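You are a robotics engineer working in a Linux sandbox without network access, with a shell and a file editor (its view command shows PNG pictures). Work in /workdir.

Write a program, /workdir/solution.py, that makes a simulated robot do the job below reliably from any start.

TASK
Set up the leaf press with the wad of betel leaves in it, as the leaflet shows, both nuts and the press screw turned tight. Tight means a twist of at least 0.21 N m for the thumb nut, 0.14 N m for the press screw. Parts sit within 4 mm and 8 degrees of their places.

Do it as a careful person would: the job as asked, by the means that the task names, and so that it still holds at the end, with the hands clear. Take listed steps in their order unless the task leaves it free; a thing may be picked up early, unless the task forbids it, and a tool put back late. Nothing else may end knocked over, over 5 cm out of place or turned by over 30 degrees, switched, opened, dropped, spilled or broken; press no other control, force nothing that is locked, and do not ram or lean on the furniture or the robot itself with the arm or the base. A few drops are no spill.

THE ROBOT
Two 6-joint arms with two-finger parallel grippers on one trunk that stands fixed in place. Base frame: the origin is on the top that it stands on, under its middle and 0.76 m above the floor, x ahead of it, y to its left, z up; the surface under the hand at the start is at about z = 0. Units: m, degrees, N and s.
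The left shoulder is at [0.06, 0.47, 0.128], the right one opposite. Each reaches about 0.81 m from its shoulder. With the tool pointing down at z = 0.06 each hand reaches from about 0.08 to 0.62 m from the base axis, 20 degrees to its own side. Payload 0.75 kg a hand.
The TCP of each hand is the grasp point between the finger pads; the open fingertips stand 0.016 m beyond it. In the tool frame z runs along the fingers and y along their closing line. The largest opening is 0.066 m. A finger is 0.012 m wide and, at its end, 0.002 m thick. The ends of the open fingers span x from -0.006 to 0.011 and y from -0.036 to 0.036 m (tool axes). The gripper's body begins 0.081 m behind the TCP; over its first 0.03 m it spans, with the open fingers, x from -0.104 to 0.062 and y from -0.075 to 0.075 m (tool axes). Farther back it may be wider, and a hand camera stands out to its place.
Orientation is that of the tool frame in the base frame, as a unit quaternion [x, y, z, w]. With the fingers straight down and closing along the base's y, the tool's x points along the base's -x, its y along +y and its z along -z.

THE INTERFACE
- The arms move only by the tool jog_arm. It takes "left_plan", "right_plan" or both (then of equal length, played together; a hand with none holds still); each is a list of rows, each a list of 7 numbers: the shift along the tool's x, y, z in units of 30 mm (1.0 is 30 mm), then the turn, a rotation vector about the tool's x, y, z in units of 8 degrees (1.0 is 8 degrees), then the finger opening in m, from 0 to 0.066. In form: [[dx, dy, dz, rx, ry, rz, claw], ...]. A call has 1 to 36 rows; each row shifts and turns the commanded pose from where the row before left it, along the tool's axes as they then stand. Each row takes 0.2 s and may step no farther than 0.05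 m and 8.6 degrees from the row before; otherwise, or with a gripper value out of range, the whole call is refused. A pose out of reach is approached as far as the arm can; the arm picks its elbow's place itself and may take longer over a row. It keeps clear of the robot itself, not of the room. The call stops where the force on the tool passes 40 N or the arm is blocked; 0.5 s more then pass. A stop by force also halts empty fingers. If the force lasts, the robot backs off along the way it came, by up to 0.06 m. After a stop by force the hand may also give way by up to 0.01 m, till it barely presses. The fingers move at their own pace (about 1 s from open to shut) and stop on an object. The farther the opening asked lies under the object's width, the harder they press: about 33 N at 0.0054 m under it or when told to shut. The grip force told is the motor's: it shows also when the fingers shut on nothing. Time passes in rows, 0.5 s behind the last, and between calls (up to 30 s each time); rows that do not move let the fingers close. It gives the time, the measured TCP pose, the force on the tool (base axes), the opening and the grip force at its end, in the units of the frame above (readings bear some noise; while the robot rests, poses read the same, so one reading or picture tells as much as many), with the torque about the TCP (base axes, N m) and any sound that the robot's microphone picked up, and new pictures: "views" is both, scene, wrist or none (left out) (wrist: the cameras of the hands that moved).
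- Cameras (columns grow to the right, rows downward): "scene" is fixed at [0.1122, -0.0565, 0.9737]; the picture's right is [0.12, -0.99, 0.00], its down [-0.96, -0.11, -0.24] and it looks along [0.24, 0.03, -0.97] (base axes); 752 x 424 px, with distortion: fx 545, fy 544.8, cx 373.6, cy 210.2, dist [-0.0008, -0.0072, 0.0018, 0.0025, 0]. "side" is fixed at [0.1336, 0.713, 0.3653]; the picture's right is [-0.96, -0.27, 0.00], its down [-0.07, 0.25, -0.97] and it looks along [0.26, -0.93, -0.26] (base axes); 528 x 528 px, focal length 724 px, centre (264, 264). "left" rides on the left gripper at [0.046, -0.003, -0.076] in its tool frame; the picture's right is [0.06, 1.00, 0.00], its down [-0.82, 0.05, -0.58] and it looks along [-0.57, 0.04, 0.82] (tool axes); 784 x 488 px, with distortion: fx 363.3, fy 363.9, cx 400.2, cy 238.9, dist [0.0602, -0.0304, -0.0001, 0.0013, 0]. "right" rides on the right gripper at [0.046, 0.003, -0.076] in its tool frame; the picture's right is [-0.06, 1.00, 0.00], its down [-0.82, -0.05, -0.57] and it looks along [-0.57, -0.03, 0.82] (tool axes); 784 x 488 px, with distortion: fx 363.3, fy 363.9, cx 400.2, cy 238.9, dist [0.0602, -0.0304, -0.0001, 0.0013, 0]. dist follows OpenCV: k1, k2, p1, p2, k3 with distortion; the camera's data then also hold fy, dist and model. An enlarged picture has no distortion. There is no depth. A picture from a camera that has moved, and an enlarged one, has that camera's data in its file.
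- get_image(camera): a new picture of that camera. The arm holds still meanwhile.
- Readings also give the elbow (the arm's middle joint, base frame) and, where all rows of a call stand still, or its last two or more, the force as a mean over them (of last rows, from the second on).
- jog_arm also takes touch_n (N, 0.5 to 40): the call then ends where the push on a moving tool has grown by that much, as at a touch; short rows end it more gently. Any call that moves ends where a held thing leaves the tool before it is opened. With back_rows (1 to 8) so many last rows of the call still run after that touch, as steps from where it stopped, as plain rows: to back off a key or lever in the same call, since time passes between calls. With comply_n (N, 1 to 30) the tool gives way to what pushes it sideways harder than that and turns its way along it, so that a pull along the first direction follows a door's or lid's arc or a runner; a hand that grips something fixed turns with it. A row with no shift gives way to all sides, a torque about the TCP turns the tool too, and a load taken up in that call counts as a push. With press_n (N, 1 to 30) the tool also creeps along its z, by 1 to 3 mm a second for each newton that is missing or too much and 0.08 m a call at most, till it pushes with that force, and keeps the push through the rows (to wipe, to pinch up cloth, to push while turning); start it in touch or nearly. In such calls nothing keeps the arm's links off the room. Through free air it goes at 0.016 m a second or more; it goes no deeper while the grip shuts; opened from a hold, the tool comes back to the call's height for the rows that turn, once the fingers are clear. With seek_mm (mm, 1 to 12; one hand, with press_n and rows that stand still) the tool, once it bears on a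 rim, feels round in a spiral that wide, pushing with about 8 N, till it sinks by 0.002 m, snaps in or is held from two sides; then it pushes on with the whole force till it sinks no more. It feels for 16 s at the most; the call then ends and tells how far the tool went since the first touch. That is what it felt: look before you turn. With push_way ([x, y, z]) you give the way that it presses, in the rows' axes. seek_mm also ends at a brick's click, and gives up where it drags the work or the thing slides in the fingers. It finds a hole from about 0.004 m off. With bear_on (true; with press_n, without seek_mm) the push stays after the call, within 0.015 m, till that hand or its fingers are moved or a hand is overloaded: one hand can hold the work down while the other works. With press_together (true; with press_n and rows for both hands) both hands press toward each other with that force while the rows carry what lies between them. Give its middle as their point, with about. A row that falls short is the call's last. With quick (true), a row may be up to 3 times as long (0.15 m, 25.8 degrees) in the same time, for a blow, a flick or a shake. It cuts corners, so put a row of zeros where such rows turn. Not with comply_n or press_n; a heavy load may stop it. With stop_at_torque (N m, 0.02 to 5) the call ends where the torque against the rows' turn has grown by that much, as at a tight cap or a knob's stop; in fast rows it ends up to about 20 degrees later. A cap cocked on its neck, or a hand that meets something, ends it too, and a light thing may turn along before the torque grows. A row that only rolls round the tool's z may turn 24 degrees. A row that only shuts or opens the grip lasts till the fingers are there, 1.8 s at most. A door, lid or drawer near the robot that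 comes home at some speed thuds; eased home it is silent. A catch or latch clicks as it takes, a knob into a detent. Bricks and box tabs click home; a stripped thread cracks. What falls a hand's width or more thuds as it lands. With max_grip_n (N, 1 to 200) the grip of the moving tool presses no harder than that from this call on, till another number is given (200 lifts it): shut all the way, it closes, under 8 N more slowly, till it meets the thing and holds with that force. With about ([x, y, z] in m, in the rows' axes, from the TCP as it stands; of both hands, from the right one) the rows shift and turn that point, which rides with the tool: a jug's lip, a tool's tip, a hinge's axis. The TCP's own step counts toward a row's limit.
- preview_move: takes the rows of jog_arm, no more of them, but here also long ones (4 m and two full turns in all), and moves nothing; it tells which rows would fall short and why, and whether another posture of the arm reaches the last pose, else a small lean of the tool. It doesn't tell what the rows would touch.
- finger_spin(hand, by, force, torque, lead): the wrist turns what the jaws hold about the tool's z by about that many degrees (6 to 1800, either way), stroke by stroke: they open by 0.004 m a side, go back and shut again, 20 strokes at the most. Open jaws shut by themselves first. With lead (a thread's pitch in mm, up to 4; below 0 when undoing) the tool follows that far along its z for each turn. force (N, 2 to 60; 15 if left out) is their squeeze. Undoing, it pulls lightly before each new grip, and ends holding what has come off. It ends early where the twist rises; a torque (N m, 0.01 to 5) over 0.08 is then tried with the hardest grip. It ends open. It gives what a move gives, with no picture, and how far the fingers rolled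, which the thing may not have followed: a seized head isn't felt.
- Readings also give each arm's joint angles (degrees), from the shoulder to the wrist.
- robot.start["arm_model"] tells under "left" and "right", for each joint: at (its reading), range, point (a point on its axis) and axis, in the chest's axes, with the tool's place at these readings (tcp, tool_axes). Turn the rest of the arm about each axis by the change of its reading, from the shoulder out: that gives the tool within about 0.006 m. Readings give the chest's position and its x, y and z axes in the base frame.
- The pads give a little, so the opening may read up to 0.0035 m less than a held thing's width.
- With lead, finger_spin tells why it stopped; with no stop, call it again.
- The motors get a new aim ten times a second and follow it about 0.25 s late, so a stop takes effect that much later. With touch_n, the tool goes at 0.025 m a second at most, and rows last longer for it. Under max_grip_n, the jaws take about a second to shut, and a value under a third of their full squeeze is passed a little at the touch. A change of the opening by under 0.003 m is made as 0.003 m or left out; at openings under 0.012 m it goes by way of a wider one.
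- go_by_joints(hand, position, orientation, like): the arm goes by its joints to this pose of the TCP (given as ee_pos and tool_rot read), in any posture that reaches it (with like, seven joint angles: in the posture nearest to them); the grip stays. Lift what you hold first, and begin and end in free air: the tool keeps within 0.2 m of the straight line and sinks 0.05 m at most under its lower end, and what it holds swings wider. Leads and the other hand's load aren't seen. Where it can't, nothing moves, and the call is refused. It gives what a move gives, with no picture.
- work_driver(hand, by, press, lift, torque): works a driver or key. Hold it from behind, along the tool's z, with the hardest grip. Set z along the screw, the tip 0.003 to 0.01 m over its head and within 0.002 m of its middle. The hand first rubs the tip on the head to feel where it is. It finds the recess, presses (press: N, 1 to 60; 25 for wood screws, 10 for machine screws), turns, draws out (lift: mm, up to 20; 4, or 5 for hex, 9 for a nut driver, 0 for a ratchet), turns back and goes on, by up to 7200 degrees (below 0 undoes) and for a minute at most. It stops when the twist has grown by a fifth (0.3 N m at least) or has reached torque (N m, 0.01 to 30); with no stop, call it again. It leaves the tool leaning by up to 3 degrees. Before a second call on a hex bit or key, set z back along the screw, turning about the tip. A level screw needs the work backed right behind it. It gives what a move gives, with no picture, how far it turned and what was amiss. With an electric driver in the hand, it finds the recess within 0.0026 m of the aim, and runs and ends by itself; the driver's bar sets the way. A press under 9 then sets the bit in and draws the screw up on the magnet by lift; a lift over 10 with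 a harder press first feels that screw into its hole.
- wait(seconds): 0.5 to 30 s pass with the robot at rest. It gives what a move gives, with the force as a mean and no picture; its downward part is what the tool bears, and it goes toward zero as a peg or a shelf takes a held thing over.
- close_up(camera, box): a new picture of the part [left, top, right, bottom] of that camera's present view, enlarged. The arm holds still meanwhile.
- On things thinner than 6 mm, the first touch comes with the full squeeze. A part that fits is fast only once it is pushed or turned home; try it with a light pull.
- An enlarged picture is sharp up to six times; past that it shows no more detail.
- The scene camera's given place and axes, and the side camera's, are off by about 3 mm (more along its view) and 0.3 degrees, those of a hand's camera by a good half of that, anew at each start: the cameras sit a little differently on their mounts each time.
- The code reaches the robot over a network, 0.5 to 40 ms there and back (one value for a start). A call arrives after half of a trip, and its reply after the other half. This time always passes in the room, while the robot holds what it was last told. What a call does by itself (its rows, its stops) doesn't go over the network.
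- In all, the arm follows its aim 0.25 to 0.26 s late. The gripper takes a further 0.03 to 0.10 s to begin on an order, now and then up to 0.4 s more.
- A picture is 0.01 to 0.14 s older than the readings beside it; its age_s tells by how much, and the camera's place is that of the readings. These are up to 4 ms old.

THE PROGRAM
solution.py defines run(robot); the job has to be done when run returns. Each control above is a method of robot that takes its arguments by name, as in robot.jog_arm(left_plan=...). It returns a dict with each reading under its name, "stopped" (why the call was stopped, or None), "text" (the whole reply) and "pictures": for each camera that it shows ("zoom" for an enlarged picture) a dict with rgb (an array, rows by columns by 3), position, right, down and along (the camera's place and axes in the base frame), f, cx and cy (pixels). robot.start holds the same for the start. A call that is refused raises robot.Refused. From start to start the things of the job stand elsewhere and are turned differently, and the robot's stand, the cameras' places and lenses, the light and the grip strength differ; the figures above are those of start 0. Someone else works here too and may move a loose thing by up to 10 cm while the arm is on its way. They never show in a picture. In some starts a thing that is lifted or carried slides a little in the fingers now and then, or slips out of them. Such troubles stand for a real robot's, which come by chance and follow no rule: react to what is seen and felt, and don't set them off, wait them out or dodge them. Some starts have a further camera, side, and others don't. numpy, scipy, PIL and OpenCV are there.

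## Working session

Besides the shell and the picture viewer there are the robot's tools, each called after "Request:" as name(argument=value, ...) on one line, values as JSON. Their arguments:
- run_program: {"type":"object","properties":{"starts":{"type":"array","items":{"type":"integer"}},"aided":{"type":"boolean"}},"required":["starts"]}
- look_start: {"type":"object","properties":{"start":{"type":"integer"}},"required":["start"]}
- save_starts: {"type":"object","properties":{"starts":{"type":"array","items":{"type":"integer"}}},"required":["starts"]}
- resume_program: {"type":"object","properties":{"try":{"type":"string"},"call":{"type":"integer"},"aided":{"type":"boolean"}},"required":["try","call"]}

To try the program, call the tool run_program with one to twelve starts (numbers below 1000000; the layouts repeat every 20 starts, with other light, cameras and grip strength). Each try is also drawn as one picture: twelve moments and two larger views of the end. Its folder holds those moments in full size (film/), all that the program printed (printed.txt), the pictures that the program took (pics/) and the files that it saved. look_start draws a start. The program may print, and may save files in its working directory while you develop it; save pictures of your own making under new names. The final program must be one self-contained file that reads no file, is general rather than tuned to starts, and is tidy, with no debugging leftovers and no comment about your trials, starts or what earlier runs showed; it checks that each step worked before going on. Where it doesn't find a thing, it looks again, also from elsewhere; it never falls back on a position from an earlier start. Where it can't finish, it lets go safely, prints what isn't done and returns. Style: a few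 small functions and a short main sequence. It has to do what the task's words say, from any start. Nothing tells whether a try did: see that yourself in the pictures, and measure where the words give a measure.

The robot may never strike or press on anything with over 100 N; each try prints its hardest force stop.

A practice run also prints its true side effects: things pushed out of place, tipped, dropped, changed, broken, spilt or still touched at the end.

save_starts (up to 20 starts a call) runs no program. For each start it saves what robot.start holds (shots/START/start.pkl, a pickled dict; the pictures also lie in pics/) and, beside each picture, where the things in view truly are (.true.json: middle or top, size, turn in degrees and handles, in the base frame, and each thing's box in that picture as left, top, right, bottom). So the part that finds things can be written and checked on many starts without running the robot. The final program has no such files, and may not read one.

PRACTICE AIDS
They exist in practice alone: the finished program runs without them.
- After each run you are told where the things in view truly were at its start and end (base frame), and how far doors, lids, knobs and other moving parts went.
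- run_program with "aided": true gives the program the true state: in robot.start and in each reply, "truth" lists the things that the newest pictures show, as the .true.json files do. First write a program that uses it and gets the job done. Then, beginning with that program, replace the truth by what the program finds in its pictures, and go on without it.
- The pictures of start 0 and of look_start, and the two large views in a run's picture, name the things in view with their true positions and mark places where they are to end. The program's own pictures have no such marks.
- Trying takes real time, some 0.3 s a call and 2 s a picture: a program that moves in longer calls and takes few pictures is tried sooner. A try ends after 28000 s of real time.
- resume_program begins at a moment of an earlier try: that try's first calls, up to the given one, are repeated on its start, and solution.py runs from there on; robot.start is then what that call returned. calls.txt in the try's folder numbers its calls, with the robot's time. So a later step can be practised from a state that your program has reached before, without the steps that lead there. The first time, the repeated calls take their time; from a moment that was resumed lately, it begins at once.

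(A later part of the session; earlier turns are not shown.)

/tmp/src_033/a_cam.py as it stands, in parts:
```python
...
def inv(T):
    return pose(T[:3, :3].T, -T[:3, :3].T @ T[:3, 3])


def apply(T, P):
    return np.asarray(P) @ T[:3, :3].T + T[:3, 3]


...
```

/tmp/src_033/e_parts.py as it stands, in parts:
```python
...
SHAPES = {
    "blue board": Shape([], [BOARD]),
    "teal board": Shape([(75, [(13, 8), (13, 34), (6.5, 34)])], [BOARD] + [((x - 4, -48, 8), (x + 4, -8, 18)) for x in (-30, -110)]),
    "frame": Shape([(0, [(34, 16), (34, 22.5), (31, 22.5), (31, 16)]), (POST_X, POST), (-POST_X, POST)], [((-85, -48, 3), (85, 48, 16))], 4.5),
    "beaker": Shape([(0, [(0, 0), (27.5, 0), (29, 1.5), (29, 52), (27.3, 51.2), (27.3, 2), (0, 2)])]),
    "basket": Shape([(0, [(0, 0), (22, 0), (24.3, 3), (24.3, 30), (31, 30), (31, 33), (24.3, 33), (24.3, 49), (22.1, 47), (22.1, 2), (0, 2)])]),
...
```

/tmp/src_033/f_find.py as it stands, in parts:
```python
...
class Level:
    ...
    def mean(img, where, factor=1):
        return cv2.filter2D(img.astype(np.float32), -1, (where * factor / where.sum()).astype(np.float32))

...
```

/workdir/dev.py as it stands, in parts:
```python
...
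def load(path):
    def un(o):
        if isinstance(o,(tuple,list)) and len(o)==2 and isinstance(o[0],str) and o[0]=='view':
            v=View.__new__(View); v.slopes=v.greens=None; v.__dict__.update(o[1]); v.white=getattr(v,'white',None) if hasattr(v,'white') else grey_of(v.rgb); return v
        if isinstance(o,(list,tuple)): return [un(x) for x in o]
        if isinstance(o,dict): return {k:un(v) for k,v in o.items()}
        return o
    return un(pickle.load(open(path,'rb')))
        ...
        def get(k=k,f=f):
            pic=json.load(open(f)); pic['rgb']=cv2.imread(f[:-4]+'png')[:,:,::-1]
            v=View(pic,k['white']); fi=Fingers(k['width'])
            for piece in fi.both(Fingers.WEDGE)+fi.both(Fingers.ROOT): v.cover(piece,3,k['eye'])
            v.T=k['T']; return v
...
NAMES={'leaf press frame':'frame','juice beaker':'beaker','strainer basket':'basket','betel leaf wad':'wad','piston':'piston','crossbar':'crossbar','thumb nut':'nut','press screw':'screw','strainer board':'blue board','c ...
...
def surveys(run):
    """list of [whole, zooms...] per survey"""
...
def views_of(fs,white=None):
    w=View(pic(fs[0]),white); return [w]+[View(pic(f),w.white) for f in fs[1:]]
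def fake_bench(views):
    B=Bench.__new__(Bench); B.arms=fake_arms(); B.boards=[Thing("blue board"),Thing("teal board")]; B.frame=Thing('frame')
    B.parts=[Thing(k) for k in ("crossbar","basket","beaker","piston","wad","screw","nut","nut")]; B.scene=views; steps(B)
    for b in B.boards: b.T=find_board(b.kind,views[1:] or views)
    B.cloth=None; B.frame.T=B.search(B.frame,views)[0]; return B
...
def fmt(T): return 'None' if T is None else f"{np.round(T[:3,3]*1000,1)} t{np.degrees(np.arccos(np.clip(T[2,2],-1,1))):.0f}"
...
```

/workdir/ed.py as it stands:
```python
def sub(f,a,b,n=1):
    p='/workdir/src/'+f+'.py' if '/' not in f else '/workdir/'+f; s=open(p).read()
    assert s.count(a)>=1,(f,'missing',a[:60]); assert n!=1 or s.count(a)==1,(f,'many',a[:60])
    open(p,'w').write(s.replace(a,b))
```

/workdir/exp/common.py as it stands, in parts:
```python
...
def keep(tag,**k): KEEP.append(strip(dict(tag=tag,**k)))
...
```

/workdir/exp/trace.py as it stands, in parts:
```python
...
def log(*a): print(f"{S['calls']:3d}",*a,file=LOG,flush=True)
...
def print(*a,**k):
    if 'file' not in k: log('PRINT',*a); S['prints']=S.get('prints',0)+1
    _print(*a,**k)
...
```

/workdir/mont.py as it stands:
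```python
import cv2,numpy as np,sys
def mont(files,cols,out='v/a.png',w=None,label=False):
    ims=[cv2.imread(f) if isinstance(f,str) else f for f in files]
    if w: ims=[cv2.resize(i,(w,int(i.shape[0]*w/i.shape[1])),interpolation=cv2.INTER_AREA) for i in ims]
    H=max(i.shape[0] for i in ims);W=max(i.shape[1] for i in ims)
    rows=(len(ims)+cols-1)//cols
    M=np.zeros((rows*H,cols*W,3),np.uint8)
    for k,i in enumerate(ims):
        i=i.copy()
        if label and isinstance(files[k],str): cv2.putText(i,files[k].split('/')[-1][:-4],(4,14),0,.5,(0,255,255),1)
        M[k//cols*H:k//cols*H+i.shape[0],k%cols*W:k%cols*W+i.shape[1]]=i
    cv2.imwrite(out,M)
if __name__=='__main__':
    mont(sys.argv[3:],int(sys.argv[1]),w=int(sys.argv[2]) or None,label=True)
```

Request:
run_program(starts=[77,71,72,55,58,59], aided=true)

```text
start 77: the program ran to its end; ended at 506 s after 379 calls; force stops 0; side effects: none; picture: runs/033_start77/film.png
truly, at the start (base frame, m): leaf press frame middle [0.296, -0.051, 0.072], turned -112.0 degrees; juice beaker middle [0.189, 0.117, 0.034], turned 93.0 degrees; strainer basket middle [0.296, 0.136, 0.033], turned -89.0 degrees; betel leaf wad middle [0.364, 0.12, 0.017], turned 173.0 degrees; piston middle [0.44, 0.138, 0.03], turned -89.0 degrees; crossbar middle [0.197, -0.296, 0.016], turned 0.0 degrees; thumb nut middle [0.154, -0.176, 0.008], turned -31.0 degrees; thumb nut middle [0.438, -0.285, 0.015], turned 89.0 degrees; press screw middle [0.341, -0.2, 0.029], turned 103.0 degrees; strainer board middle [0.32, 0.136, 0.004], turned -89.0 degrees; crossbar board middle [0.305, -0.238, 0.017], turned -90.0 degrees; steel cup of fennel seeds middle [0.33, -0.35, 0.02], turned -90.0 degrees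; fresh betel leaf middle [0.347, 0.316, 0.005], its own corners [[0.309, 0.355, 0.005], [0.295, 0.306, 0.006], [0.352, 0.29, 0.005], [0.366, 0.337, 0.004]], 100% lying open; steel cup of rock sugar middle [0.42, -0.355, 0.02], turned -90.0 degrees; leaflet middle [0.599, -0.105, 0.133], turned -91.0 degrees; fresh betel leaf middle [0.271, 0.355, 0.005], its own corners [[0.247, 0.298, 0.004], [0.305, 0.304, 0.005], [0.275, 0.42, 0.004], [0.271, 0.42, 0.004]], 100% lying open
truly, at the end (base frame, m): leaf press frame middle [0.296, -0.051, 0.072], turned -112.0 degrees; juice beaker middle [0.296, -0.051, 0.042], turned 95.0 degrees; strainer basket middle [0.296, -0.052, 0.063], turned -26.0 degrees; betel leaf wad middle [0.297, -0.052, 0.051], turned 92.0 degrees; piston middle [0.297, -0.052, 0.082], turned -71.0 degrees; crossbar middle [0.297, -0.051, 0.124], turned 67.0 degrees; thumb nut middle [0.154, -0.176, 0.008], turned -31.0 degrees; thumb nut middle [0.415, -0.118, 0.007], turned 89.0 degrees; press screw middle [0.341, -0.2, 0.029], turned 103.0 degrees; steel cup of cardamom pods middle [0.365, -0.435, 0.02], turned -90.0 degrees; napkin middle [0.26, 0.585, 0.002], its own corners [[0.183, 0.653, 0.001], [0.182, 0.647, 0.002], [0.187, 0.648, 0.003], [0.189, 0.65, 0.004]], 27% lying open; steel cup of fennel seeds middle [0.33, -0.35, 0.02], turned -90.0 degrees; fresh betel leaf middle [0.349, 0.394, 0.005], its own corners [[0.291, 0.411, 0.004], [0.306, 0.352, 0.006], [0.362, 0.362, 0.005], [0.345, 0.429, 0.004]], 100% lying open; fresh betel leaf middle [0.271, 0.355, 0.005], its own corners [[0.247, 0.298, 0.004], [0.305, 0.304, 0.005], [0.275, 0.42, 0.004], [0.271, 0.42, 0.004]], 100% lying open; steel thali middle [0.32, 0.36, 0.012], turned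 -90.0 degrees; side plate middle [0.26, -0.635, 0.01], turned -90.0 degrees
Trying again: the nut doesn't go in.
Trying again: the nut doesn't go in.
Trying again: the nut doesn't go in.
Trying again: the nut doesn't go in.
Stopped: the nut doesn't go in. Not done: nut, nut, screw

start 71: the program ran to its end; ended at 740 s after 495 calls; force stops 0; side effects: none; picture: runs/033_start71/film.png
truly, at the start (base frame, m): leaf press frame middle [0.35, 0.033, 0.072], turned -88.0 degrees; juice beaker middle [0.213, 0.254, 0.034], turned -66.0 degrees; strainer basket middle [0.33, 0.25, 0.033], turned -90.0 degrees; betel leaf wad middle [0.403, 0.227, 0.017], turned 67.0 degrees; piston middle [0.472, 0.281, 0.03], turned -90.0 degrees; crossbar middle [0.242, -0.158, 0.021], turned 78.0 degrees; thumb nut middle [0.35, -0.098, 0.015], turned -117.0 degrees; thumb nut middle [0.301, -0.101, 0.015], turned -94.0 degrees; press screw middle [0.464, -0.144, 0.029], turned -29.0 degrees; crossbar board middle [0.338, -0.134, 0.017], turned -94.0 degrees; steel cup of fennel seeds middle [0.38, -0.25, 0.02], turned -90.0 degrees; steel cup of rock sugar middle [0.47, -0.255, 0.02], turned -90.0 degrees; strainer board middle [0.355, 0.25, 0.004], turned -90.0 degrees; steel cup of cardamom pods middle [0.415, -0.335, 0.02], turned -90.0 degrees; leaflet middle [0.632, 0.012, 0.133], turned -89.0 degrees; fresh betel leaf middle [0.321, 0.455, 0.005], its own corners [[0.297, 0.398, 0.004], [0.355, 0.404, 0.005], [0.325, 0.52, 0.004], [0.321, 0.52, 0.004]], 100% lying open
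truly, at the end (base frame, m): leaf press frame middle [0.35, 0.033, 0.072], turned -88.0 degrees; juice beaker middle [0.349, 0.034, 0.042], turned -111.0 degrees; strainer basket middle [0.35, 0.034, 0.063], turned -107.0 degrees; betel leaf wad middle [0.347, 0.033, 0.051], turned 43.0 degrees; piston middle [0.35, 0.033, 0.082], turned -143.0 degrees; crossbar middle [0.35, 0.033, 0.124], turned 92.0 degrees; thumb nut middle [0.352, -0.029, 0.134], turned -121.0 degrees; thumb nut middle [0.301, -0.1, 0.015], turned -100.0 degrees; press screw middle [0.463, -0.144, 0.029], turned -99.0 degrees; fresh betel leaf middle [0.321, 0.455, 0.005], its own corners [[0.297, 0.398, 0.004], [0.355, 0.404, 0.005], [0.325, 0.52, 0.004], [0.321, 0.52, 0.004]], 100% lying open; side plate middle [0.31, -0.535, 0.01], turned -90.0 degrees; steel thali middle [0.37, 0.46, 0.012], turned -90.0 degrees; fresh betel leaf middle [0.399, 0.494, 0.005], its own corners [[0.341, 0.511, 0.004], [0.356, 0.452, 0.006], [0.412, 0.462, 0.005], [0.395, 0.529, 0.004]], 100% lying open; fresh betel leaf middle [0.397, 0.416, 0.005], its own corners [[0.359, 0.455, 0.005], [0.345, 0.406, 0.006], [0.402, 0.39, 0.005], [0.416, 0.437, 0.004]], 100% lying open; steel cup of cardamom pods middle [0.415, -0.335, 0.02], turned -90.0 degrees; napkin middle [0.31, 0.685, 0.002], its own corners [[0.233, 0.753, 0.001], [0.232, 0.747, 0.002], [0.237, 0.748, 0.003], [0.239, 0.75, 0.004]], 27% lying open
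Trying again: the nut doesn't go in.
Trying again: the nut doesn't go in.
Trying again: the nut doesn't go in.
Trying again: the nut doesn't go in.
Stopped: the nut doesn't go in. Not done: nut, screw

start 72: the program ran to its end; ended at 1319 s after 765 calls; force stops 0; side effects: press screw is still touched; picture: runs/033_start72/film.png
truly, at the start (base frame, m): leaf press frame middle [0.325, 0.062, 0.072], turned -89.0 degrees; juice beaker middle [0.24, 0.25, 0.034], turned -90.0 degrees; strainer basket middle [0.342, 0.212, 0.033], turned 83.0 degrees; betel leaf wad middle [0.425, 0.278, 0.017], turned 87.0 degrees; piston middle [0.505, 0.238, 0.03], turned -75.0 degrees; crossbar middle [0.249, -0.135, 0.021], turned -86.0 degrees; thumb nut middle [0.361, -0.074, 0.012], turned -151.0 degrees; thumb nut middle [0.426, -0.172, 0.015], turned -98.0 degrees; press screw middle [0.461, -0.094, 0.029], turned -130.0 degrees; strainer board middle [0.355, 0.25, 0.004], turned -90.0 degrees; crossbar board middle [0.346, -0.133, 0.017], turned -89.0 degrees; fresh betel leaf middle [0.397, 0.416, 0.005], its own corners [[0.359, 0.455, 0.005], [0.345, 0.406, 0.006], [0.402, 0.39, 0.005], [0.416, 0.437, 0.004]], 100% lying open; fresh betel leaf middle [0.321, 0.455, 0.005], its own corners [[0.297, 0.398, 0.004], [0.355, 0.404, 0.005], [0.325, 0.52, 0.004], [0.321, 0.52, 0.004]], 100% lying open; steel thali middle [0.37, 0.46, 0.012], turned -90.0 degrees; fresh betel leaf middle [0.399, 0.494, 0.005], its own corners [[0.341, 0.511, 0.004], [0.356, 0.452, 0.006], [0.412, 0.462, 0.005], [0.395, 0.529, 0.004]], 100% lying open; steel cup of fennel seeds middle [0.38, -0.25, 0.02], turned -90.0 degrees
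truly, at the end (base frame, m): leaf press frame middle [0.327, 0.065, 0.072], turned -87.0 degrees; juice beaker middle [0.327, 0.063, 0.042], turned -106.0 degrees; strainer basket middle [0.327, 0.063, 0.063], turned 100.0 degrees; betel leaf wad middle [0.326, 0.067, 0.051], turned 76.0 degrees; piston middle [0.327, 0.062, 0.082], turned -100.0 degrees; crossbar middle [0.326, 0.065, 0.124], turned -87.0 degrees; thumb nut middle [0.323, 0.127, 0.134], turned 125.0 degrees; thumb nut middle [0.331, 0.003, 0.134], turned -36.0 degrees; press screw middle [0.492, -0.023, 0.179], turned 30.0 degrees; leaflet middle [0.63, -0.045, 0.133], turned -92.0 degrees; side plate middle [0.31, -0.535, 0.01], turned -90.0 degrees; crossbar board middle [0.348, -0.132, 0.017], turned -90.0 degrees; steel cup of rock sugar middle [0.47, -0.255, 0.02], turned -90.0 degrees; steel cup of fennel seeds middle [0.38, -0.25, 0.02], turned -90.0 degrees; steel cup of cardamom pods middle [0.415, -0.335, 0.02], turned -90.0 degrees; strainer board middle [0.355, 0.25, 0.004], turned -90.0 degrees
Trying again: the beaker left the fingers.
Trying again: the nut doesn't go in.
Trying again: the fingers don't get round the screw.
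Trying again: the fingers don't get round the screw.
Trying again: the fingers don't get round the screw.
Trying again: no way to bring the screw to its place.
Trying again: no way to bring the screw to its place.
Trying again: no way to bring the screw to its place.
Trying again: no way to bring the screw to its place.
Stopped: no way to bring the screw to its place. Not done: screw
dev cap

start 55: the program ran to its end; ended at 1274 s after 807 calls; force stops 0; side effects: none; picture: runs/033_start55/film.png
truly, at the start (base frame, m): leaf press frame middle [0.289, 0.022, 0.072], turned -99.0 degrees; juice beaker middle [0.177, 0.182, 0.034], turned -139.0 degrees; strainer basket middle [0.278, 0.21, 0.033], turned -102.0 degrees; betel leaf wad middle [0.351, 0.171, 0.017], turned 139.0 degrees; piston middle [0.456, 0.173, 0.03], turned -176.0 degrees; crossbar middle [0.25, -0.18, 0.015], turned -90.0 degrees; thumb nut middle [0.323, -0.223, 0.015], turned 64.0 degrees; thumb nut middle [0.31, -0.138, 0.015], turned 17.0 degrees; press screw middle [0.381, -0.213, 0.029], turned 140.0 degrees; strainer board middle [0.305, 0.2, 0.004], turned -90.0 degrees; crossbar board middle [0.305, -0.188, 0.017], turned -90.0 degrees; steel cup of fennel seeds middle [0.33, -0.3, 0.02], turned -90.0 degrees; steel cup of rock sugar middle [0.42, -0.305, 0.02], turned -90.0 degrees; steel cup of cardamom pods middle [0.365, -0.385, 0.02], turned -90.0 degrees; fresh betel leaf middle [0.347, 0.366, 0.005], its own corners [[0.309, 0.405, 0.005], [0.295, 0.356, 0.006], [0.352, 0.34, 0.005], [0.366, 0.387, 0.004]], 100% lying open; fresh betel leaf middle [0.271, 0.405, 0.005], its own corners [[0.247, 0.348, 0.004], [0.305, 0.354, 0.005], [0.275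, 0.47, 0.004], [0.271, 0.47, 0.004]], 100% lying open
truly, at the end (base frame, m): leaf press frame middle [0.289, 0.023, 0.072], turned -99.0 degrees; juice beaker middle [0.289, 0.022, 0.042], turned -72.0 degrees; strainer basket middle [0.288, 0.023, 0.063], turned -122.0 degrees; betel leaf wad middle [0.291, 0.025, 0.051], turned 103.0 degrees; piston middle [0.289, 0.024, 0.082], turned 170.0 degrees; crossbar middle [0.29, 0.023, 0.124], turned 81.0 degrees; thumb nut middle [0.279, -0.038, 0.134], turned 61.0 degrees; thumb nut middle [0.299, 0.084, 0.134], turned 37.0 degrees; press screw middle [0.29, 0.023, 0.138], turned -139.0 degrees; fresh betel leaf middle [0.271, 0.405, 0.005], its own corners [[0.247, 0.348, 0.004], [0.305, 0.354, 0.005], [0.275, 0.47, 0.004], [0.271, 0.47, 0.004]], 100% lying open; steel thali middle [0.32, 0.41, 0.012], turned -90.0 degrees; fresh betel leaf middle [0.349, 0.444, 0.005], its own corners [[0.291, 0.461, 0.004], [0.306, 0.402, 0.006], [0.362, 0.412, 0.005], [0.345, 0.479, 0.004]], 100% lying open; side plate middle [0.26, -0.585, 0.01], turned -90.0 degrees; steel cup of cardamom pods middle [0.365, -0.385, 0.02], turned -90.0 degrees; fresh betel leaf middle [0.347, 0.366, 0.005], its own corners [[0.309, 0.405, 0.005], [0.295, 0.356, 0.006], [0.352, 0.34, 0.005], [0.366, 0.387, 0.004]], 100% lying open; napkin middle [0.26, 0.635, 0.002], its own corners [[0.183, 0.703, 0.001], [0.182, 0.697, 0.002], [0.187, 0.698, 0.003], [0.189, 0.7, 0.004]], 27% lying open
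Trying again: the nut doesn't go in.
Trying again: the nut doesn't go in.
Trying again: the nut doesn't go in.
Trying again: the nut doesn't go in.
Trying again: the nut doesn't go in.
Trying again: the nut doesn't go in.

start 58: the program ran to its end; ended at 1027 s after 604 calls; force stops 0; side effects: none; picture: runs/033_start58/film.png
truly, at the start (base frame, m): leaf press frame middle [0.248, 0.052, 0.072], turned -85.0 degrees; juice beaker middle [0.167, 0.209, 0.034], turned 96.0 degrees; strainer basket middle [0.258, 0.244, 0.033], turned -66.0 degrees; betel leaf wad middle [0.341, 0.202, 0.017], turned -117.0 degrees; piston middle [0.448, 0.243, 0.03], turned 119.0 degrees; crossbar middle [0.228, -0.169, 0.025], turned 3.0 degrees; thumb nut middle [0.179, -0.112, 0.015], turned -87.0 degrees; thumb nut middle [0.424, -0.115, 0.015], turned 84.0 degrees; press screw middle [0.246, -0.07, 0.018], turned 146.0 degrees; crossbar board middle [0.296, -0.137, 0.017], turned -87.0 degrees; steel cup of fennel seeds middle [0.33, -0.25, 0.02], turned -90.0 degrees; leaflet middle [0.598, -0.001, 0.133], turned -88.0 degrees; strainer board middle [0.308, 0.237, 0.004], turned -94.0 degrees; steel cup of rock sugar middle [0.42, -0.255, 0.02], turned -90.0 degrees; fresh betel leaf middle [0.347, 0.416, 0.005], its own corners [[0.309, 0.455, 0.005], [0.295, 0.406, 0.006], [0.352, 0.39, 0.005], [0.366, 0.437, 0.004]], 100% lying open; fresh betel leaf middle [0.271, 0.455, 0.005], its own corners [[0.247, 0.398, 0.004], [0.305, 0.404, 0.005], [0.275, 0.52, 0.004], [0.271, 0.52, 0.004]], 100% lying open
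truly, at the end (base frame, m): leaf press frame middle [0.248, 0.052, 0.072], turned -85.0 degrees; juice beaker middle [0.248, 0.053, 0.042], turned 161.0 degrees; strainer basket middle [0.249, 0.053, 0.063], turned -29.0 degrees; betel leaf wad middle [0.248, 0.049, 0.051], turned -79.0 degrees; piston middle [0.249, 0.053, 0.082], turned 53.0 degrees; crossbar middle [0.248, 0.052, 0.124], turned -86.0 degrees; thumb nut middle [0.253, -0.009, 0.134], turned -113.0 degrees; thumb nut middle [0.243, 0.114, 0.134], turned 108.0 degrees; press screw middle [0.245, -0.07, 0.018], turned 146.0 degrees; crossbar board middle [0.296, -0.137, 0.017], turned -87.0 degrees; steel cup of fennel seeds middle [0.33, -0.25, 0.02], turned -90.0 degrees; steel cup of rock sugar middle [0.42, -0.255, 0.02], turned -90.0 degrees; steel cup of cardamom pods middle [0.365, -0.335, 0.02], turned -90.0 degrees; fresh betel leaf middle [0.271, 0.455, 0.005], its own corners [[0.247, 0.398, 0.004], [0.305, 0.404, 0.005], [0.275, 0.52, 0.004], [0.271, 0.52, 0.004]], 100% lying open; steel thali middle [0.32, 0.46, 0.012], turned -90.0 degrees; fresh betel leaf middle [0.349, 0.494, 0.005], its own corners [[0.291, 0.511, 0.004], [0.306, 0.452, 0.006], [0.362, 0.462, 0.005], [0.345, 0.529, 0.004]], 100% lying open
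Trying again: the nut doesn't go in.
Trying again: the nut has slid in the fingers.
Trying again: the nut doesn't go in.
Trying again: the nut doesn't go in.
Trying again: the nut doesn't go in.
Trying again: no way to bring the screw to its place.
Trying again: no way to bring the screw to its place.
Trying again: no way to bring the screw to its place.
Trying again: no way to bring the screw to its place.
Stopped: no way to bring the screw to its place. Not done: screw
dev cap

start 59: the program ran to its end; ended at 1253 s after 737 calls; force stops 0; side effects: none; picture: runs/033_start59/film.png
truly, at the start (base frame, m): leaf press frame middle [0.25, -0.059, 0.072], turned 80.0 degrees; juice beaker middle [0.249, 0.131, 0.034], turned -86.0 degrees; strainer basket middle [0.343, 0.096, 0.033], turned -29.0 degrees; betel leaf wad middle [0.428, 0.126, 0.017], turned -14.0 degrees; piston middle [0.483, 0.146, 0.03], turned -86.0 degrees; crossbar middle [0.281, -0.261, 0.025], turned -1.0 degrees; thumb nut middle [0.487, -0.281, 0.015], turned 50.0 degrees; thumb nut middle [0.279, -0.188, 0.015], turned 114.0 degrees; press screw middle [0.398, -0.217, 0.029], turned 141.0 degrees; crossbar board middle [0.351, -0.234, 0.017], turned -91.0 degrees; strainer board middle [0.364, 0.138, 0.004], turned -86.0 degrees; steel cup of fennel seeds middle [0.38, -0.35, 0.02], turned -90.0 degrees; steel cup of rock sugar middle [0.47, -0.355, 0.02], turned -90.0 degrees; steel cup of cardamom pods middle [0.415, -0.435, 0.02], turned -90.0 degrees; fresh betel leaf middle [0.397, 0.316, 0.005], its own corners [[0.359, 0.355, 0.005], [0.345, 0.306, 0.006], [0.402, 0.29, 0.005], [0.416, 0.337, 0.004]], 100% lying open; fresh betel leaf middle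 [0.321, 0.355, 0.005], its own corners [[0.297, 0.298, 0.004], [0.355, 0.304, 0.005], [0.325, 0.42, 0.004], [0.321, 0.42, 0.004]], 100% lying open
truly, at the end (base frame, m): leaf press frame middle [0.25, -0.059, 0.072], turned 80.0 degrees; juice beaker middle [0.25, -0.061, 0.042], turned 104.0 degrees; strainer basket middle [0.25, -0.062, 0.063], turned -96.0 degrees; betel leaf wad middle [0.25, -0.062, 0.051], turned 36.0 degrees; piston middle [0.251, -0.062, 0.082], turned -76.0 degrees; crossbar middle [0.25, -0.06, 0.124], turned -100.0 degrees; thumb nut middle [0.26, 0.002, 0.134], turned 117.0 degrees; thumb nut middle [0.239, -0.12, 0.134], turned 121.0 degrees; press screw middle [0.25, -0.06, 0.138], turned 121.0 degrees; napkin middle [0.31, 0.585, 0.002], its own corners [[0.233, 0.653, 0.001], [0.232, 0.647, 0.002], [0.237, 0.648, 0.003], [0.239, 0.65, 0.004]], 27% lying open; steel cup of cardamom pods middle [0.415, -0.435, 0.02], turned -90.0 degrees; fresh betel leaf middle [0.321, 0.355, 0.005], its own corners [[0.297, 0.298, 0.004], [0.355, 0.304, 0.005], [0.325, 0.42, 0.004], [0.321, 0.42, 0.004]], 100% lying open; steel cup of fennel seeds middle [0.38, -0.35, 0.02], turned -90.0 degrees; fresh betel leaf middle [0.399, 0.394, 0.005], its own corners [[0.341, 0.411, 0.004], [0.356, 0.352, 0.006], [0.412, 0.362, 0.005], [0.395, 0.429, 0.004]], 100% lying open; steel thali middle [0.37, 0.36, 0.012], turned -90.0 degrees; side plate middle [0.31, -0.635, 0.01], turned -90.0 degrees
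```

```bash
cd /workdir && grep -n "MOUNT" runs/033_start77/log.txt; W=260 ./lg 033_start77 255 330 | grep -v "travel"
```

```text
11:  9 === MOUNT beaker t 8 cpu 31s
48: 54 === MOUNT basket t 92 cpu 42s
95:110 === MOUNT wad t 168 cpu 66s
131:152 === MOUNT piston t 219 cpu 75s
165:196 === MOUNT crossbar t 270 cpu 84s
234:281 === MOUNT nut t 393 cpu 116s
255   look r check_hand learnt [0.6 -0.0 0.4][-0.1 -0.1 0.0] | crossbar [296, -53, 168] y68 t0
255    fit slid crossbar 0.52/0.71 [0.7 -0.1 2.1][0.4 0.5 -0.4] 6
255    sight [0.0 0.0 0.0][0.0 0.0 0.0] 
257   ease left -0.7 [0.4 -0.0 0.7][0.3 -0.1 -0.2] 3.6/1.2/-1 -0.7/0.4/-1
258   look r check_hand learnt [-0.0 0.1 0.1][-0.0 -0.0 0.0] | crossbar [296, -51, 158] y67 t1
258    fit check_hand crossbar 0.51/0.71 [-0.0 0.2 0.0][-0.4 -0.1 0.2] 1
258    sight [0.0 0.0 0.0][0.0 0.0 0.0] 
266   ease left -1.9 [1.3 -0.4 1.9][-0.0 -0.1 -0.2] 3.8/0.8/-2 0.8/1.1/-1 5.2/0.4/-7 2.5/1.3/-1 -2.9/0.4/-2 7.0/0.8/-7 1.1/1.4/-1 -1.9/1.4/-2
267   ease left 0.2 [1.0 -0.5 -0.2][-0.1 -0.1 -0.2] 0.2/1.1/-1
272   ease left 7.1 [-0.1 -0.1 -7.1][-0.4 -0.2 0.0] 22.7/1.2/-1 17.9/1.0/-0 11.8/0.7/-1 7.2/0.2/5 7.1/0.1/11
273   look r check_hand learnt [0.1 -0.0 0.1][0.0 -0.0 -0.0] | crossbar [297, -51, 124] y67 t1
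273    fit check_hand crossbar 0.49/0.71 [0.1 0.0 0.0][-0.1 0.9 -0.1] 1
275   fingers put 33 -> 32.6 0.1 [0.1 -0.7 -0.0][-0.2 0.0 0.1]
276   fingers put 39 -> 38.5 0.0 [0.2 -0.5 -0.0][-0.2 -0.1 0.0]
278   look r sits learnt [-0.1 0.0 -0.1][-0.0 -0.0 0.0] | crossbar [297, -51, 124] y67 t0
280   fingers look_at 66 -> 65.5 0.0 [0.9 -0.1 -0.2][0.1 -0.3 0.0]
281   look r look_at learnt [-0.1 0.1 0.3][0.0 0.0 -0.1] | crossbar [297, -51, 124] y67 t0
281    fit confirm frame 0.39/0.47 [0.2 1.3 0.0][0.0 -0.0 0.1] 1
281    fit sits crossbar 0.53/0.97 [0.5 -0.4 2.7][-0.3 -0.0 0.0] 1
281  sits crossbar True
281 === MOUNT nut t 393 cpu 116s
283   look r look_at learnt [0.7 -0.6 -0.7][-0.1 0.0 0.0] | nut [154, -176, 8] y-31 t11; nut [438, -285, 15] y89 t0
285   look r look_at learnt [0.5 -0.3 -0.1][0.2 0.0 -0.1] | nut [154, -176, 8] y-31 t11; nut [438, -285, 15] y89 t0
285  inspect nut 0.52 0.52 0.52 0.27 best [437.0 -291.3 8.9] t1 y0 lost: ['screw']
285  route nut right lean 20 h5 SEAT 0.9s
287   look r approach learnt [-0.1 0.1 -1.0][-0.0 0.1 0.1] | nut [154, -176, 8] y-31 t11; nut [438, -285, 15] y89 t0
287    fit approach nut 0.45/1.00 [-0.5 0.7 0.0][-0.1 1.9 -0.1] 1
294   ease left 0.2 [0.3 0.5 -0.4][0.0 0.0 0.0] 29.1/2.5/0 21.9/1.0/2 16.7/1.4/2 10.2/0.5/3 5.0/0.2/2 1.0/0.6/3 0.2/0.6/3
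296   fingers clasp 0 -> 25.2 17.3 [0.3 0.3 0.1][0.2 0.0 0.0]
297   look r check_hand learnt [-0.1 -0.2 -0.1][-0.0 0.0 0.0] | nut [154, -176, 8] y-31 t11; nut [437, -285, 15] y89 t0
297    fit check_hand nut 0.61/0.64 [0.7 -0.8 0.0][0.1 0.1 -0.1] 1
298  route nut right lean 20 h5 SEAT 0.0s
300   look r check_hand learnt [-0.7 0.3 0.8][0.3 -0.0 0.1] | nut [154, -176, 8] y-31 t11; nut [270, -106, 176] y87 t0
300    fit check_hand nut 0.53/0.64 [-0.1 0.0 -0.0][0.0 -0.1 -0.0] 1
300    sight [1.0 -1.5 0.0][-0.0 0.0 0.0] mouth 0.50/1.00
304   ease left -1.4 [-0.5 -0.5 1.4][0.0 -0.2 -0.1] 12.0/2.3/0 4.6/1.0/-1 1.1/1.0/1 -1.4/0.7/0
305   look r check_hand learnt [-0.1 -0.0 0.3][0.0 -0.1 -0.0] | nut [154, -176, 8] y-31 t11; nut [274, -110, 158] y87 t0
305    fit check_hand nut 0.53/0.64 [0.0 -0.1 0.0][0.2 0.2 -0.1] 1
305    sight [-0.1 -0.3 0.0][-0.0 0.0 -0.0] mouth 0.48/0.80
308   ease left 0.2 [0.1 0.4 -0.2][0.0 0.2 0.2] 1.7/0.8/1 1.0/0.2/1 0.2/0.4/-0
309   ease left 7.1 [-0.0 0.1 -7.1][-0.2 0.2 0.1] 7.1/0.1/13
309 PRINT Trying again: the nut doesn't go in.
311  route nut right lean 20 h5 SEAT 0.0s
313   look r check_hand learnt [-0.3 -0.1 -0.0][-0.0 0.0 0.0] | nut [154, -176, 8] y-31 t11; nut [273, -111, 171] y87 t0
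313    fit check_hand nut 0.59/0.64 [-0.0 0.1 -0.0][-0.0 -0.1 0.0] 1
313    sight [-0.0 0.2 0.0][-0.0 0.0 -0.0] mouth 0.52/1.00
316   ease left 0.1 [0.3 -0.8 -0.1][-0.2 -0.1 -0.3] 8.4/0.6/2 2.0/1.2/2 0.1/0.8/2
317   look r check_hand learnt [-0.3 -0.0 0.0][-0.0 0.0 -0.0] | nut [154, -176, 8] y-31 t11; nut [272, -109, 159] y87 t0
317    fit check_hand nut 0.52/0.64 [0.0 -0.0 0.0][-0.0 0.1 0.0] 1
317    sight [-0.1 -0.2 0.0][-0.0 0.0 -0.0] mouth 0.49/0.75
319   ease left 0.7 [-0.6 -0.6 -0.7][0.1 0.2 0.2] 5.6/0.6/1 0.7/0.8/1
320   ease left 7.2 [-0.4 -0.2 -7.2][-0.6 0.5 0.3] 7.2/0.5/5
320 PRINT Trying again: the nut doesn't go in.
322  route nut right lean 20 h5 SEAT 0.0s
324   look r check_hand learnt [0.1 0.0 -0.0][0.0 -0.0 0.0] | nut [154, -176, 8] y-31 t11; nut [274, -108, 174] y87 t0
324    fit check_hand nut 0.57/0.64 [-0.0 0.1 0.0][-0.1 -0.0 0.1] 1
324    sight [-0.1 0.2 0.0][-0.0 0.0 -0.0] mouth 0.52/1.00
327   ease left 0.9 [0.2 -0.1 -0.9][-0.1 -0.0 -0.1] 7.9/0.8/1 3.7/0.5/1 0.9/0.2/1
328   look r check_hand learnt [-0.0 -0.1 -0.0][0.0 0.1 -0.0] | nut [154, -176, 8] y-31 t11; nut [274, -111, 160] y87 t0
328    fit check_hand nut 0.52/0.64 [0.0 -0.1 0.0][0.1 0.2 -0.1] 1
328    sight [-0.3 -0.1 0.0][-0.0 0.0 -0.0] mouth 0.50/1.00
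```

```bash
cd /workdir && cat > t_z.py <<'EOF'
# scale of the map, height offsets
from dev import *
import re
for run in sorted(r[5:] for p in sys.argv[1:] for r in glob.glob(f'runs/{p}*')):
    K=pickle.load(open(f'runs/{run}/keep.pkl','rb')); log=open(f'runs/{run}/log.txt').read()
    A=[];Bq=[]; Z={}
    for k0,k in zip(K,K[1:]):
        if k['held']:
            kind,ih=k['held']; T=k['T']@inv(k['eye'])@ih; m=apply(T,SHAPES[kind].middle)
            tr=[t for t in k['truth'] if NAMES.get(t['name'])==kind]
            if not tr: continue
            t=min(tr,key=lambda t:np.linalg.norm(m-t['centre'])); c=np.array(t['centre'])
            if np.linalg.norm(m-c)>.02: continue
            A.append(m[:2]); Bq.append(c[:2])
            Z.setdefault((kind[:3],k['side'][0],'hi' if c[2]>.06 else 'lo'),[]).append((m[2]-c[2])*1000)
    a,b=np.array(A)@(1,1j),np.array(Bq)@(1,1j); s=np.linalg.lstsq(np.c_[b,np.ones(len(b))],a,rcond=None)[0][0]
    sits=re.findall(r'fit sits (\w+) [\d.]+/[\d.]+ \[[-\d.]+ [-\d.]+ ([-\d.]+)\]',log)
    print(run[-2:],f'scale {100*(abs(s)-1):.2f}%','sits',' '.join(f'{a[:3]} {b}' for a,b in sits if a in('beaker','basket','piston','crossbar')),'| misses',log.count("nut doesn't go in"))
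    print('     ',' '.join(f"{a}{b}{c} {np.mean(v):.1f}" for (a,b,c),v in Z.items() if a in('pis','cro','nut','scr')))
EOF
./py t_z.py 033 032 025
```

```text
20 scale 0.25% sits bea -0.6 bas -0.7 pis 0.6 pis 0.0 pis 1.2 cro -1.4 | misses 0
      pisllo -1.2 pislhi -0.7 pisrhi -0.2 crorlo -0.6 crorhi -1.4 nutrlo 0.1 nutrhi 0.2 scrrlo 0.5 scrrhi 0.3
22 scale -0.04% sits bea -1.3 bas -0.3 pis 1.8 cro -1.3 | misses 0
      pisllo -0.2 pislhi -1.1 crorlo -0.8 crorhi -1.2 nutrlo 0.2 nutrhi -1.0 scrrlo 8.0 scrrhi 7.6
26 scale 0.56% sits bea 0.4 bas 0.1 pis 1.3 cro -0.2 | misses 0
      pisllo 0.4 pislhi -0.1 crorlo -0.4 crorhi 0.2 nutrlo -0.7 nutrhi -0.3 scrrlo 2.0 scrrhi 1.7
33 scale 0.39% sits bea -0.9 bas -0.3 pis 1.5 cro -0.8 | misses 0
      pisllo -0.3 pislhi -0.2 crorlo -0.7 crorhi -0.5 nutrlo 0.3 nutrhi 0.4
36 scale -1.84% sits  | misses 0
      
37 scale 0.73% sits bea -0.2 bas -0.1 pis 1.6 | misses 0
      pisllo -1.1 pislhi -1.1
49 scale -0.54% sits bea -1.2 bas -0.3 pis 1.7 cro -1.3 | misses 5
      pisllo -0.5 pislhi -1.1 crorlo -1.2 crorhi -1.3 nutrlo 0.2 nutllo -0.9 nutlhi -0.4
50 scale 0.06% sits bea -0.8 bas -0.4 pis 1.3 | misses 0
      pisllo -0.2 pislhi -0.3 crorlo -0.8
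51 scale -0.26% sits bea -0.8 bas -0.6 pis 1.7 | misses 0
      pisllo -0.2 pislhi -0.5
52 scale -89.53% sits  | misses 0
      
54 scale -0.29% sits bea -0.8 bas -0.5 pis 1.5 cro -0.8 | misses 4
      pisllo -0.5 pislhi 5.6 crorlo -1.0 crorhi -0.9 nutrlo -0.2 nutrhi -0.1 scrrlo 0.2 scrrhi 0.7
57 scale 0.08% sits bea -0.6 bas -0.3 pis 0.6 | misses 0
      pisllo 0.0 pislhi -0.0
55 scale -0.08% sits bea 1.8 bas 1.5 pis 1.9 cro 0.9 | misses 6
      pisllo 0.1 pislhi -0.6 crorlo -0.9 crorhi -0.9 nutrlo 0.0 nutrhi 0.2 scrrlo -0.7 scrrhi -1.1
58 scale -0.08% sits bea 1.0 bas 1.3 pis 1.8 cro 0.5 | misses 4
      pisllo -0.0 pislhi -0.6 crorlo -0.8 crorhi -1.1 nutrlo -0.5 nutrhi -0.4
59 scale 0.72% sits bea 2.0 bas 2.8 pis 4.1 pis 2.2 cro 2.6 | misses 0
      pisllo 0.3 pislhi -0.3 crorlo -0.4 crorhi -0.2 nutrlo -0.3 nutrhi 0.2 scrrlo -0.5 scrllo -0.2 scrlhi 1.1
71 scale -0.07% sits bea 1.8 bas 1.3 pis 1.6 cro 0.7 | misses 5
      pisllo -0.0 pislhi -0.8 crorlo -0.3 crollo -0.6 crolhi -0.9 nutrlo -0.0 nutrhi -0.1 nutllo 0.1 nutlhi 0.4
72 scale 0.86% sits bea 3.0 bas 3.3 pis 3.1 cro 4.1 cro 3.3 | misses 1
      pisllo 1.2 pislhi 1.5 crorlo -0.3 crollo -0.2 crolhi 1.6 nutrlo -0.2 nutrhi 1.0 scrllo -0.2
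77 scale 0.16% sits bea 3.0 bas 2.8 pis 3.7 cro 2.7 | misses 5
      pisllo -0.2 pislhi -0.4 crorlo -0.9 crorhi 1.7 nutrlo 0.6 nutrhi 0.7
```

```bash
cd /workdir && grep -h "search place frame" runs/033_start77/log.txt runs/033_start59/log.txt runs/032_start49/log.txt | head; cat > /tmp/e.py <<'EOF'
from ed import sub
sub('f_find','''"frame": (0, 0.007,''','''"frame": (0, 0.01,''')
EOF
./py /tmp/e.py; ./py - <<'EOF'
from dev import *
for run in ('033_start77','033_start59'):
    B=fake_bench(views_of(surveys(run)[0])); print(fmt(B.frame.T),fmt(B.boards[0].T))
EOF
grep -n "MOUNT\|PRINT" runs/033_start72/log.txt runs/033_start58/log.txt | cut -d/ -f2- | cut -c1-130
```

```text
  9    search place frame 0.53 0.11 0.11 0.08 best [297.1 -55.5 -3.0] t0 y67 -> 1
  9    search place frame 0.60 0.10 0.10 0.10 best [252.2 -58.7 -3.0] t0 y80 -> 1
  9    search place frame 0.47 0.12 0.11 0.11 best [262.4 -92.5 -0.2] t0 y74 -> 1
[295.80 -55.60   0.00] t0 [321.70 131.80  -0.00] t0
[251.80 -58.10  -0.00] t0 [ 367.70  139.10    0.00] t0
033_start72/log.txt:11:  9 === MOUNT beaker t 7 cpu 32s
033_start72/log.txt:30: 28 PRINT Trying again: the beaker left the fingers.
033_start72/log.txt:129:144 === MOUNT basket t 233 cpu 85s
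033_start72/log.txt:166:189 === MOUNT wad t 288 cpu 96s
033_start72/log.txt:204:226 === MOUNT piston t 336 cpu 106s
033_start72/log.txt:239:267 === MOUNT crossbar t 387 cpu 116s
033_start72/log.txt:316:357 === MOUNT nut t 539 cpu 160s
033_start72/log.txt:346:389 PRINT Trying again: the nut doesn't go in.
033_start72/log.txt:460:535 === MOUNT nut t 854 cpu 204s
033_start72/log.txt:593:702 === MOUNT screw t 1162 cpu 230s
033_start72/log.txt:604:709 PRINT Trying again: the fingers don't get round the screw.
033_start72/log.txt:617:720 PRINT Trying again: the fingers don't get round the screw.
033_start72/log.txt:630:731 PRINT Trying again: the fingers don't get round the screw.
033_start72/log.txt:647:757 PRINT Trying again: no way to bring the screw to its place.
033_start72/log.txt:648:759 PRINT Trying again: no way to bring the screw to its place.
033_start72/log.txt:649:761 PRINT Trying again: no way to bring the screw to its place.
033_start72/log.txt:650:763 PRINT Trying again: no way to bring the screw to its place.
033_start72/log.txt:651:765 PRINT Stopped: no way to bring the screw to its place. Not done: screw
033_start58/log.txt:11:  9 === MOUNT beaker t 8 cpu 33s
033_start58/log.txt:48: 45 === MOUNT basket t 87 cpu 44s
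033_start58/log.txt:83: 86 === MOUNT wad t 140 cpu 55s
033_start58/log.txt:120:124 === MOUNT piston t 186 cpu 64s
033_start58/log.txt:155:165 === MOUNT crossbar t 237 cpu 73s
033_start58/log.txt:198:210 === MOUNT nut t 311 cpu 92s
033_start58/log.txt:323:363 === MOUNT nut t 577 cpu 122s
033_start58/log.txt:349:390 PRINT Trying again: the nut doesn't go in.
033_start58/log.txt:353:394 PRINT Trying again: the nut has slid in the fingers.
033_start58/log.txt:365:413 PRINT Trying again: the nut doesn't go in.
033_start58/log.txt:377:426 PRINT Trying again: the nut doesn't go in.
033_start58/log.txt:389:439 PRINT Trying again: the nut doesn't go in.
033_start58/log.txt:500:570 === MOUNT screw t 904 cpu 158s
033_start58/log.txt:509:576 PRINT Trying again: no way to bring the screw to its place.
033_start58/log.txt:516:583 PRINT Trying again: no way to bring the screw to its place.
033_start58/log.txt:523:590 PRINT Trying again: no way to bring the screw to its place.
033_start58/log.txt:530:597 PRINT Trying again: no way to bring the screw to its place.
033_start58/log.txt:537:604 PRINT Stopped: no way to bring the screw to its place. Not done: screw
```

```bash
cd /workdir && W=250 ./lg 033_start72 702 765 | grep -v "look_at learnt"; W=250 ./lg 033_start58 570 577
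```

```text
702    fit confirm frame 0.44/0.50 [2.1 2.5 0.0][-0.0 0.0 3.1] 1
702    fit sits nut 0.45/1.00 [0.6 1.1 1.9][0.1 -0.1 0.0] 3
702  sits nut True
702 === MOUNT screw t 1162 cpu 230s
703   travel l look_at [434.0 3.0 108.9] tilt 17 miss [-3.1 -1.0 -0.6][-0.0 0.0 -0.6]
705   travel l look_at [473.8 35.6 108.9] tilt 17 miss [-1.9 -1.2 -0.6][0.2 -0.2 -0.6]
706  inspect screw 0.43 0.43 0.43 0.14 best [495.4 -27.5 62.4] t180 y-153 lost: []
706  route screw left lean 135 h13 stand [136.9 59.1 21.8] t90 y135 1.5s
707   travel l approach [489.2 1.3 86.5] tilt 45 miss [0.8 -2.2 6.7][-0.6 -1.0 -0.5]
708   look l approach learnt [-0.2 -0.2 -0.6][0.0 0.1 0.0] | screw [492, -30, 31] y28 t180
708    fit approach screw 0.44/0.90 [-0.5 1.2 0.6][-0.2 -0.0 1.1] 1
709   ease left 29.6 [3.7 -18.2 -23.2][0.2 0.5 0.3] 29.6/3.1/1
709 PRINT Trying again: the fingers don't get round the screw.
711   fingers back_off 38 -> 38.1 0.0 [-0.9 0.8 -0.8][0.4 0.3 -0.1]
713   travel l look_at [475.7 37.1 107.7] tilt 17 miss [-0.0 -1.6 -0.1][-0.3 -0.4 -0.5]
714   fingers look_at 66 -> 65.9 0.0 [-0.5 0.4 -0.2][0.1 0.2 -0.0]
716   travel l look_at [436.0 4.5 107.7] tilt 17 miss [1.1 -0.1 6.9][-0.6 -0.4 -0.4]
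717  inspect screw 0.42 0.42 0.42 0.14 best [495.4 -27.5 62.4] t180 y-153 lost: []
717  route screw left lean 135 h13 stand [136.9 59.1 21.8] t90 y135 1.3s
718   travel l approach [474.1 -7.0 86.4] tilt 45 miss [0.0 -2.5 6.1][-0.9 0.0 -0.1]
719   look l approach learnt [-0.3 0.1 -0.9][0.1 0.0 -0.0] | screw [492, -30, 31] y28 t180
719    fit approach screw 0.44/0.88 [-0.7 0.2 0.2][-0.0 -0.3 0.9] 1
720   ease left 29.0 [12.5 -12.2 -23.5][0.6 0.1 -0.1] 29.0/4.2/-0
720 PRINT Trying again: the fingers don't get round the screw.
722   fingers back_off 38 -> 38.1 0.0 [-0.8 0.4 -0.8][0.2 0.3 0.1]
724   travel l look_at [446.2 18.5 107.5] tilt 17 miss [2.0 -1.4 -1.2][-0.3 -0.5 -0.4]
725   fingers look_at 66 -> 65.9 0.0 [0.1 -0.1 0.1][0.0 -0.0 0.0]
727   travel l look_at [493.1 39.7 107.5] tilt 17 miss [-0.6 -1.9 1.2][0.0 -0.5 -0.7]
728  inspect screw 0.47 0.45 0.45 0.14 best [495.2 -27.3 62.5] t180 y-152 lost: []
728  route screw left lean 135 h13 stand [93.1 103.0 21.8] t90 y-45 1.4s
729   travel l approach [490.0 1.8 86.5] tilt 45 miss [-0.5 -1.9 7.3][-0.7 -0.6 -0.5]
730   look l approach learnt [-0.5 -0.1 -0.9][0.0 0.2 0.0] | screw [492, -30, 31] y28 t180
730    fit approach screw 0.42/0.90 [-0.1 0.8 0.6][-0.0 0.2 -0.1] 1
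731   ease left 30.0 [3.7 -18.2 -23.8][0.4 0.4 -0.1] 30.0/3.6/1
731 PRINT Trying again: the fingers don't get round the screw.
733   fingers back_off 38 -> 38.1 0.0 [-0.0 -0.3 0.2][-0.1 0.1 0.0]
735   travel l look_at [475.7 37.2 107.8] tilt 17 miss [0.2 -1.3 0.4][-0.3 0.0 -0.5]
736   fingers look_at 66 -> 65.9 0.0 [-0.6 0.2 -0.3][0.1 0.3 0.0]
738   travel l look_at [436.0 4.5 107.8] tilt 17 miss [0.7 -1.8 7.4][-0.8 -0.3 -0.2]
739  inspect screw 0.43 0.43 0.43 0.13 best [495.6 -27.6 62.3] t180 y-153 lost: []
739  route screw left lean 135 h13 stand [136.9 59.1 21.8] t90 y135 1.4s
740   travel l approach [467.5 -18.5 86.3] tilt 45 miss [3.0 1.0 1.9][-0.2 -0.1 -0.4]
741   look l approach learnt [-0.9 -0.2 -0.6][0.2 -0.0 -0.2] | screw [492, -30, 31] y28 t180
741    fit approach screw 0.44/0.81 [-2.3 -0.0 0.5][-0.1 -0.5 0.5] 1
753   ease left 0.0 [-0.4 0.3 -0.5][-0.1 0.0 -0.0] 29.2/3.8/2 23.7/0.7/0 17.8/2.1/1 11.2/2.2/1 5.5/1.4/2 1.5/0.8/-0 -1.3/2.4/4 -0.2/5.4/-3 6.6/1.2/-3 7.1/6.4/1 2.0/2.2/1 0.0/0.7/0
755   fingers clasp 0 -> 10.4 23.7 [-0.2 1.5 -0.9][0.5 0.3 0.2]
756   look l check_hand learnt [0.2 -0.2 0.3][-0.0 -0.0 -0.0] | screw [493, -29, 31] y28 t180
756    fit slid screw 0.44/0.71 [1.0 1.3 -2.5][0.1 -0.8 -0.2] 6
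756    fit check_hand screw 0.32/0.72 [0.1 1.4 -0.1][0.6 0.8 0.1] 1
757 PRINT Trying again: no way to bring the screw to its place.
759 PRINT Trying again: no way to bring the screw to its place.
761 PRINT Trying again: no way to bring the screw to its place.
763 PRINT Trying again: no way to bring the screw to its place.
765 PRINT Stopped: no way to bring the screw to its place. Not done: screw
765 DEV CAP
765 END cpu 309s mem 394
570   look l look_at learnt [0.1 0.3 0.3][-0.0 -0.1 0.2] | nut [253, -9, 134] y-113 t0; nut [243, 114, 134] y108 t0
570    fit sits nut 0.39/1.00 [0.2 -0.0 1.3][0.0 0.1 0.0] 3
570  sits nut True
570 === MOUNT screw t 904 cpu 158s
571   travel l use [250.0 470.1 270.0] tilt 0 miss [7.7 -1.3 1.8][1.2 -0.0 -0.6]
572   travel r look_at [267.8 -110.8 106.7] tilt 0 miss [0.3 -1.5 -3.5][-0.4 -0.2 -0.4]
573   fingers look_at 66 -> 65.9 0.0 [-0.1 0.1 -0.0][0.0 0.0 -0.0]
574   look r look_at learnt [-1.3 0.7 0.5][0.2 0.3 0.1] | screw [245, -70, 18] y146 t81
575   travel r look_at [223.8 -131.0 88.4] tilt 17 miss [-1.9 2.0 -3.2][-0.4 0.1 -0.7]
576   look r look_at learnt [0.2 0.5 0.1][0.0 -0.0 0.1] | screw [245, -70, 18] y146 t81
576    fit confirm frame 0.46/0.53 [0.4 1.8 0.1][0.0 -0.0 -0.1] 1
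576  inspect screw 0.42 0.42 0.15 0.12 best [231.8 -93.3 12.9] t81 y-3 lost: []
576 PRINT Trying again: no way to bring the screw to its place.
```

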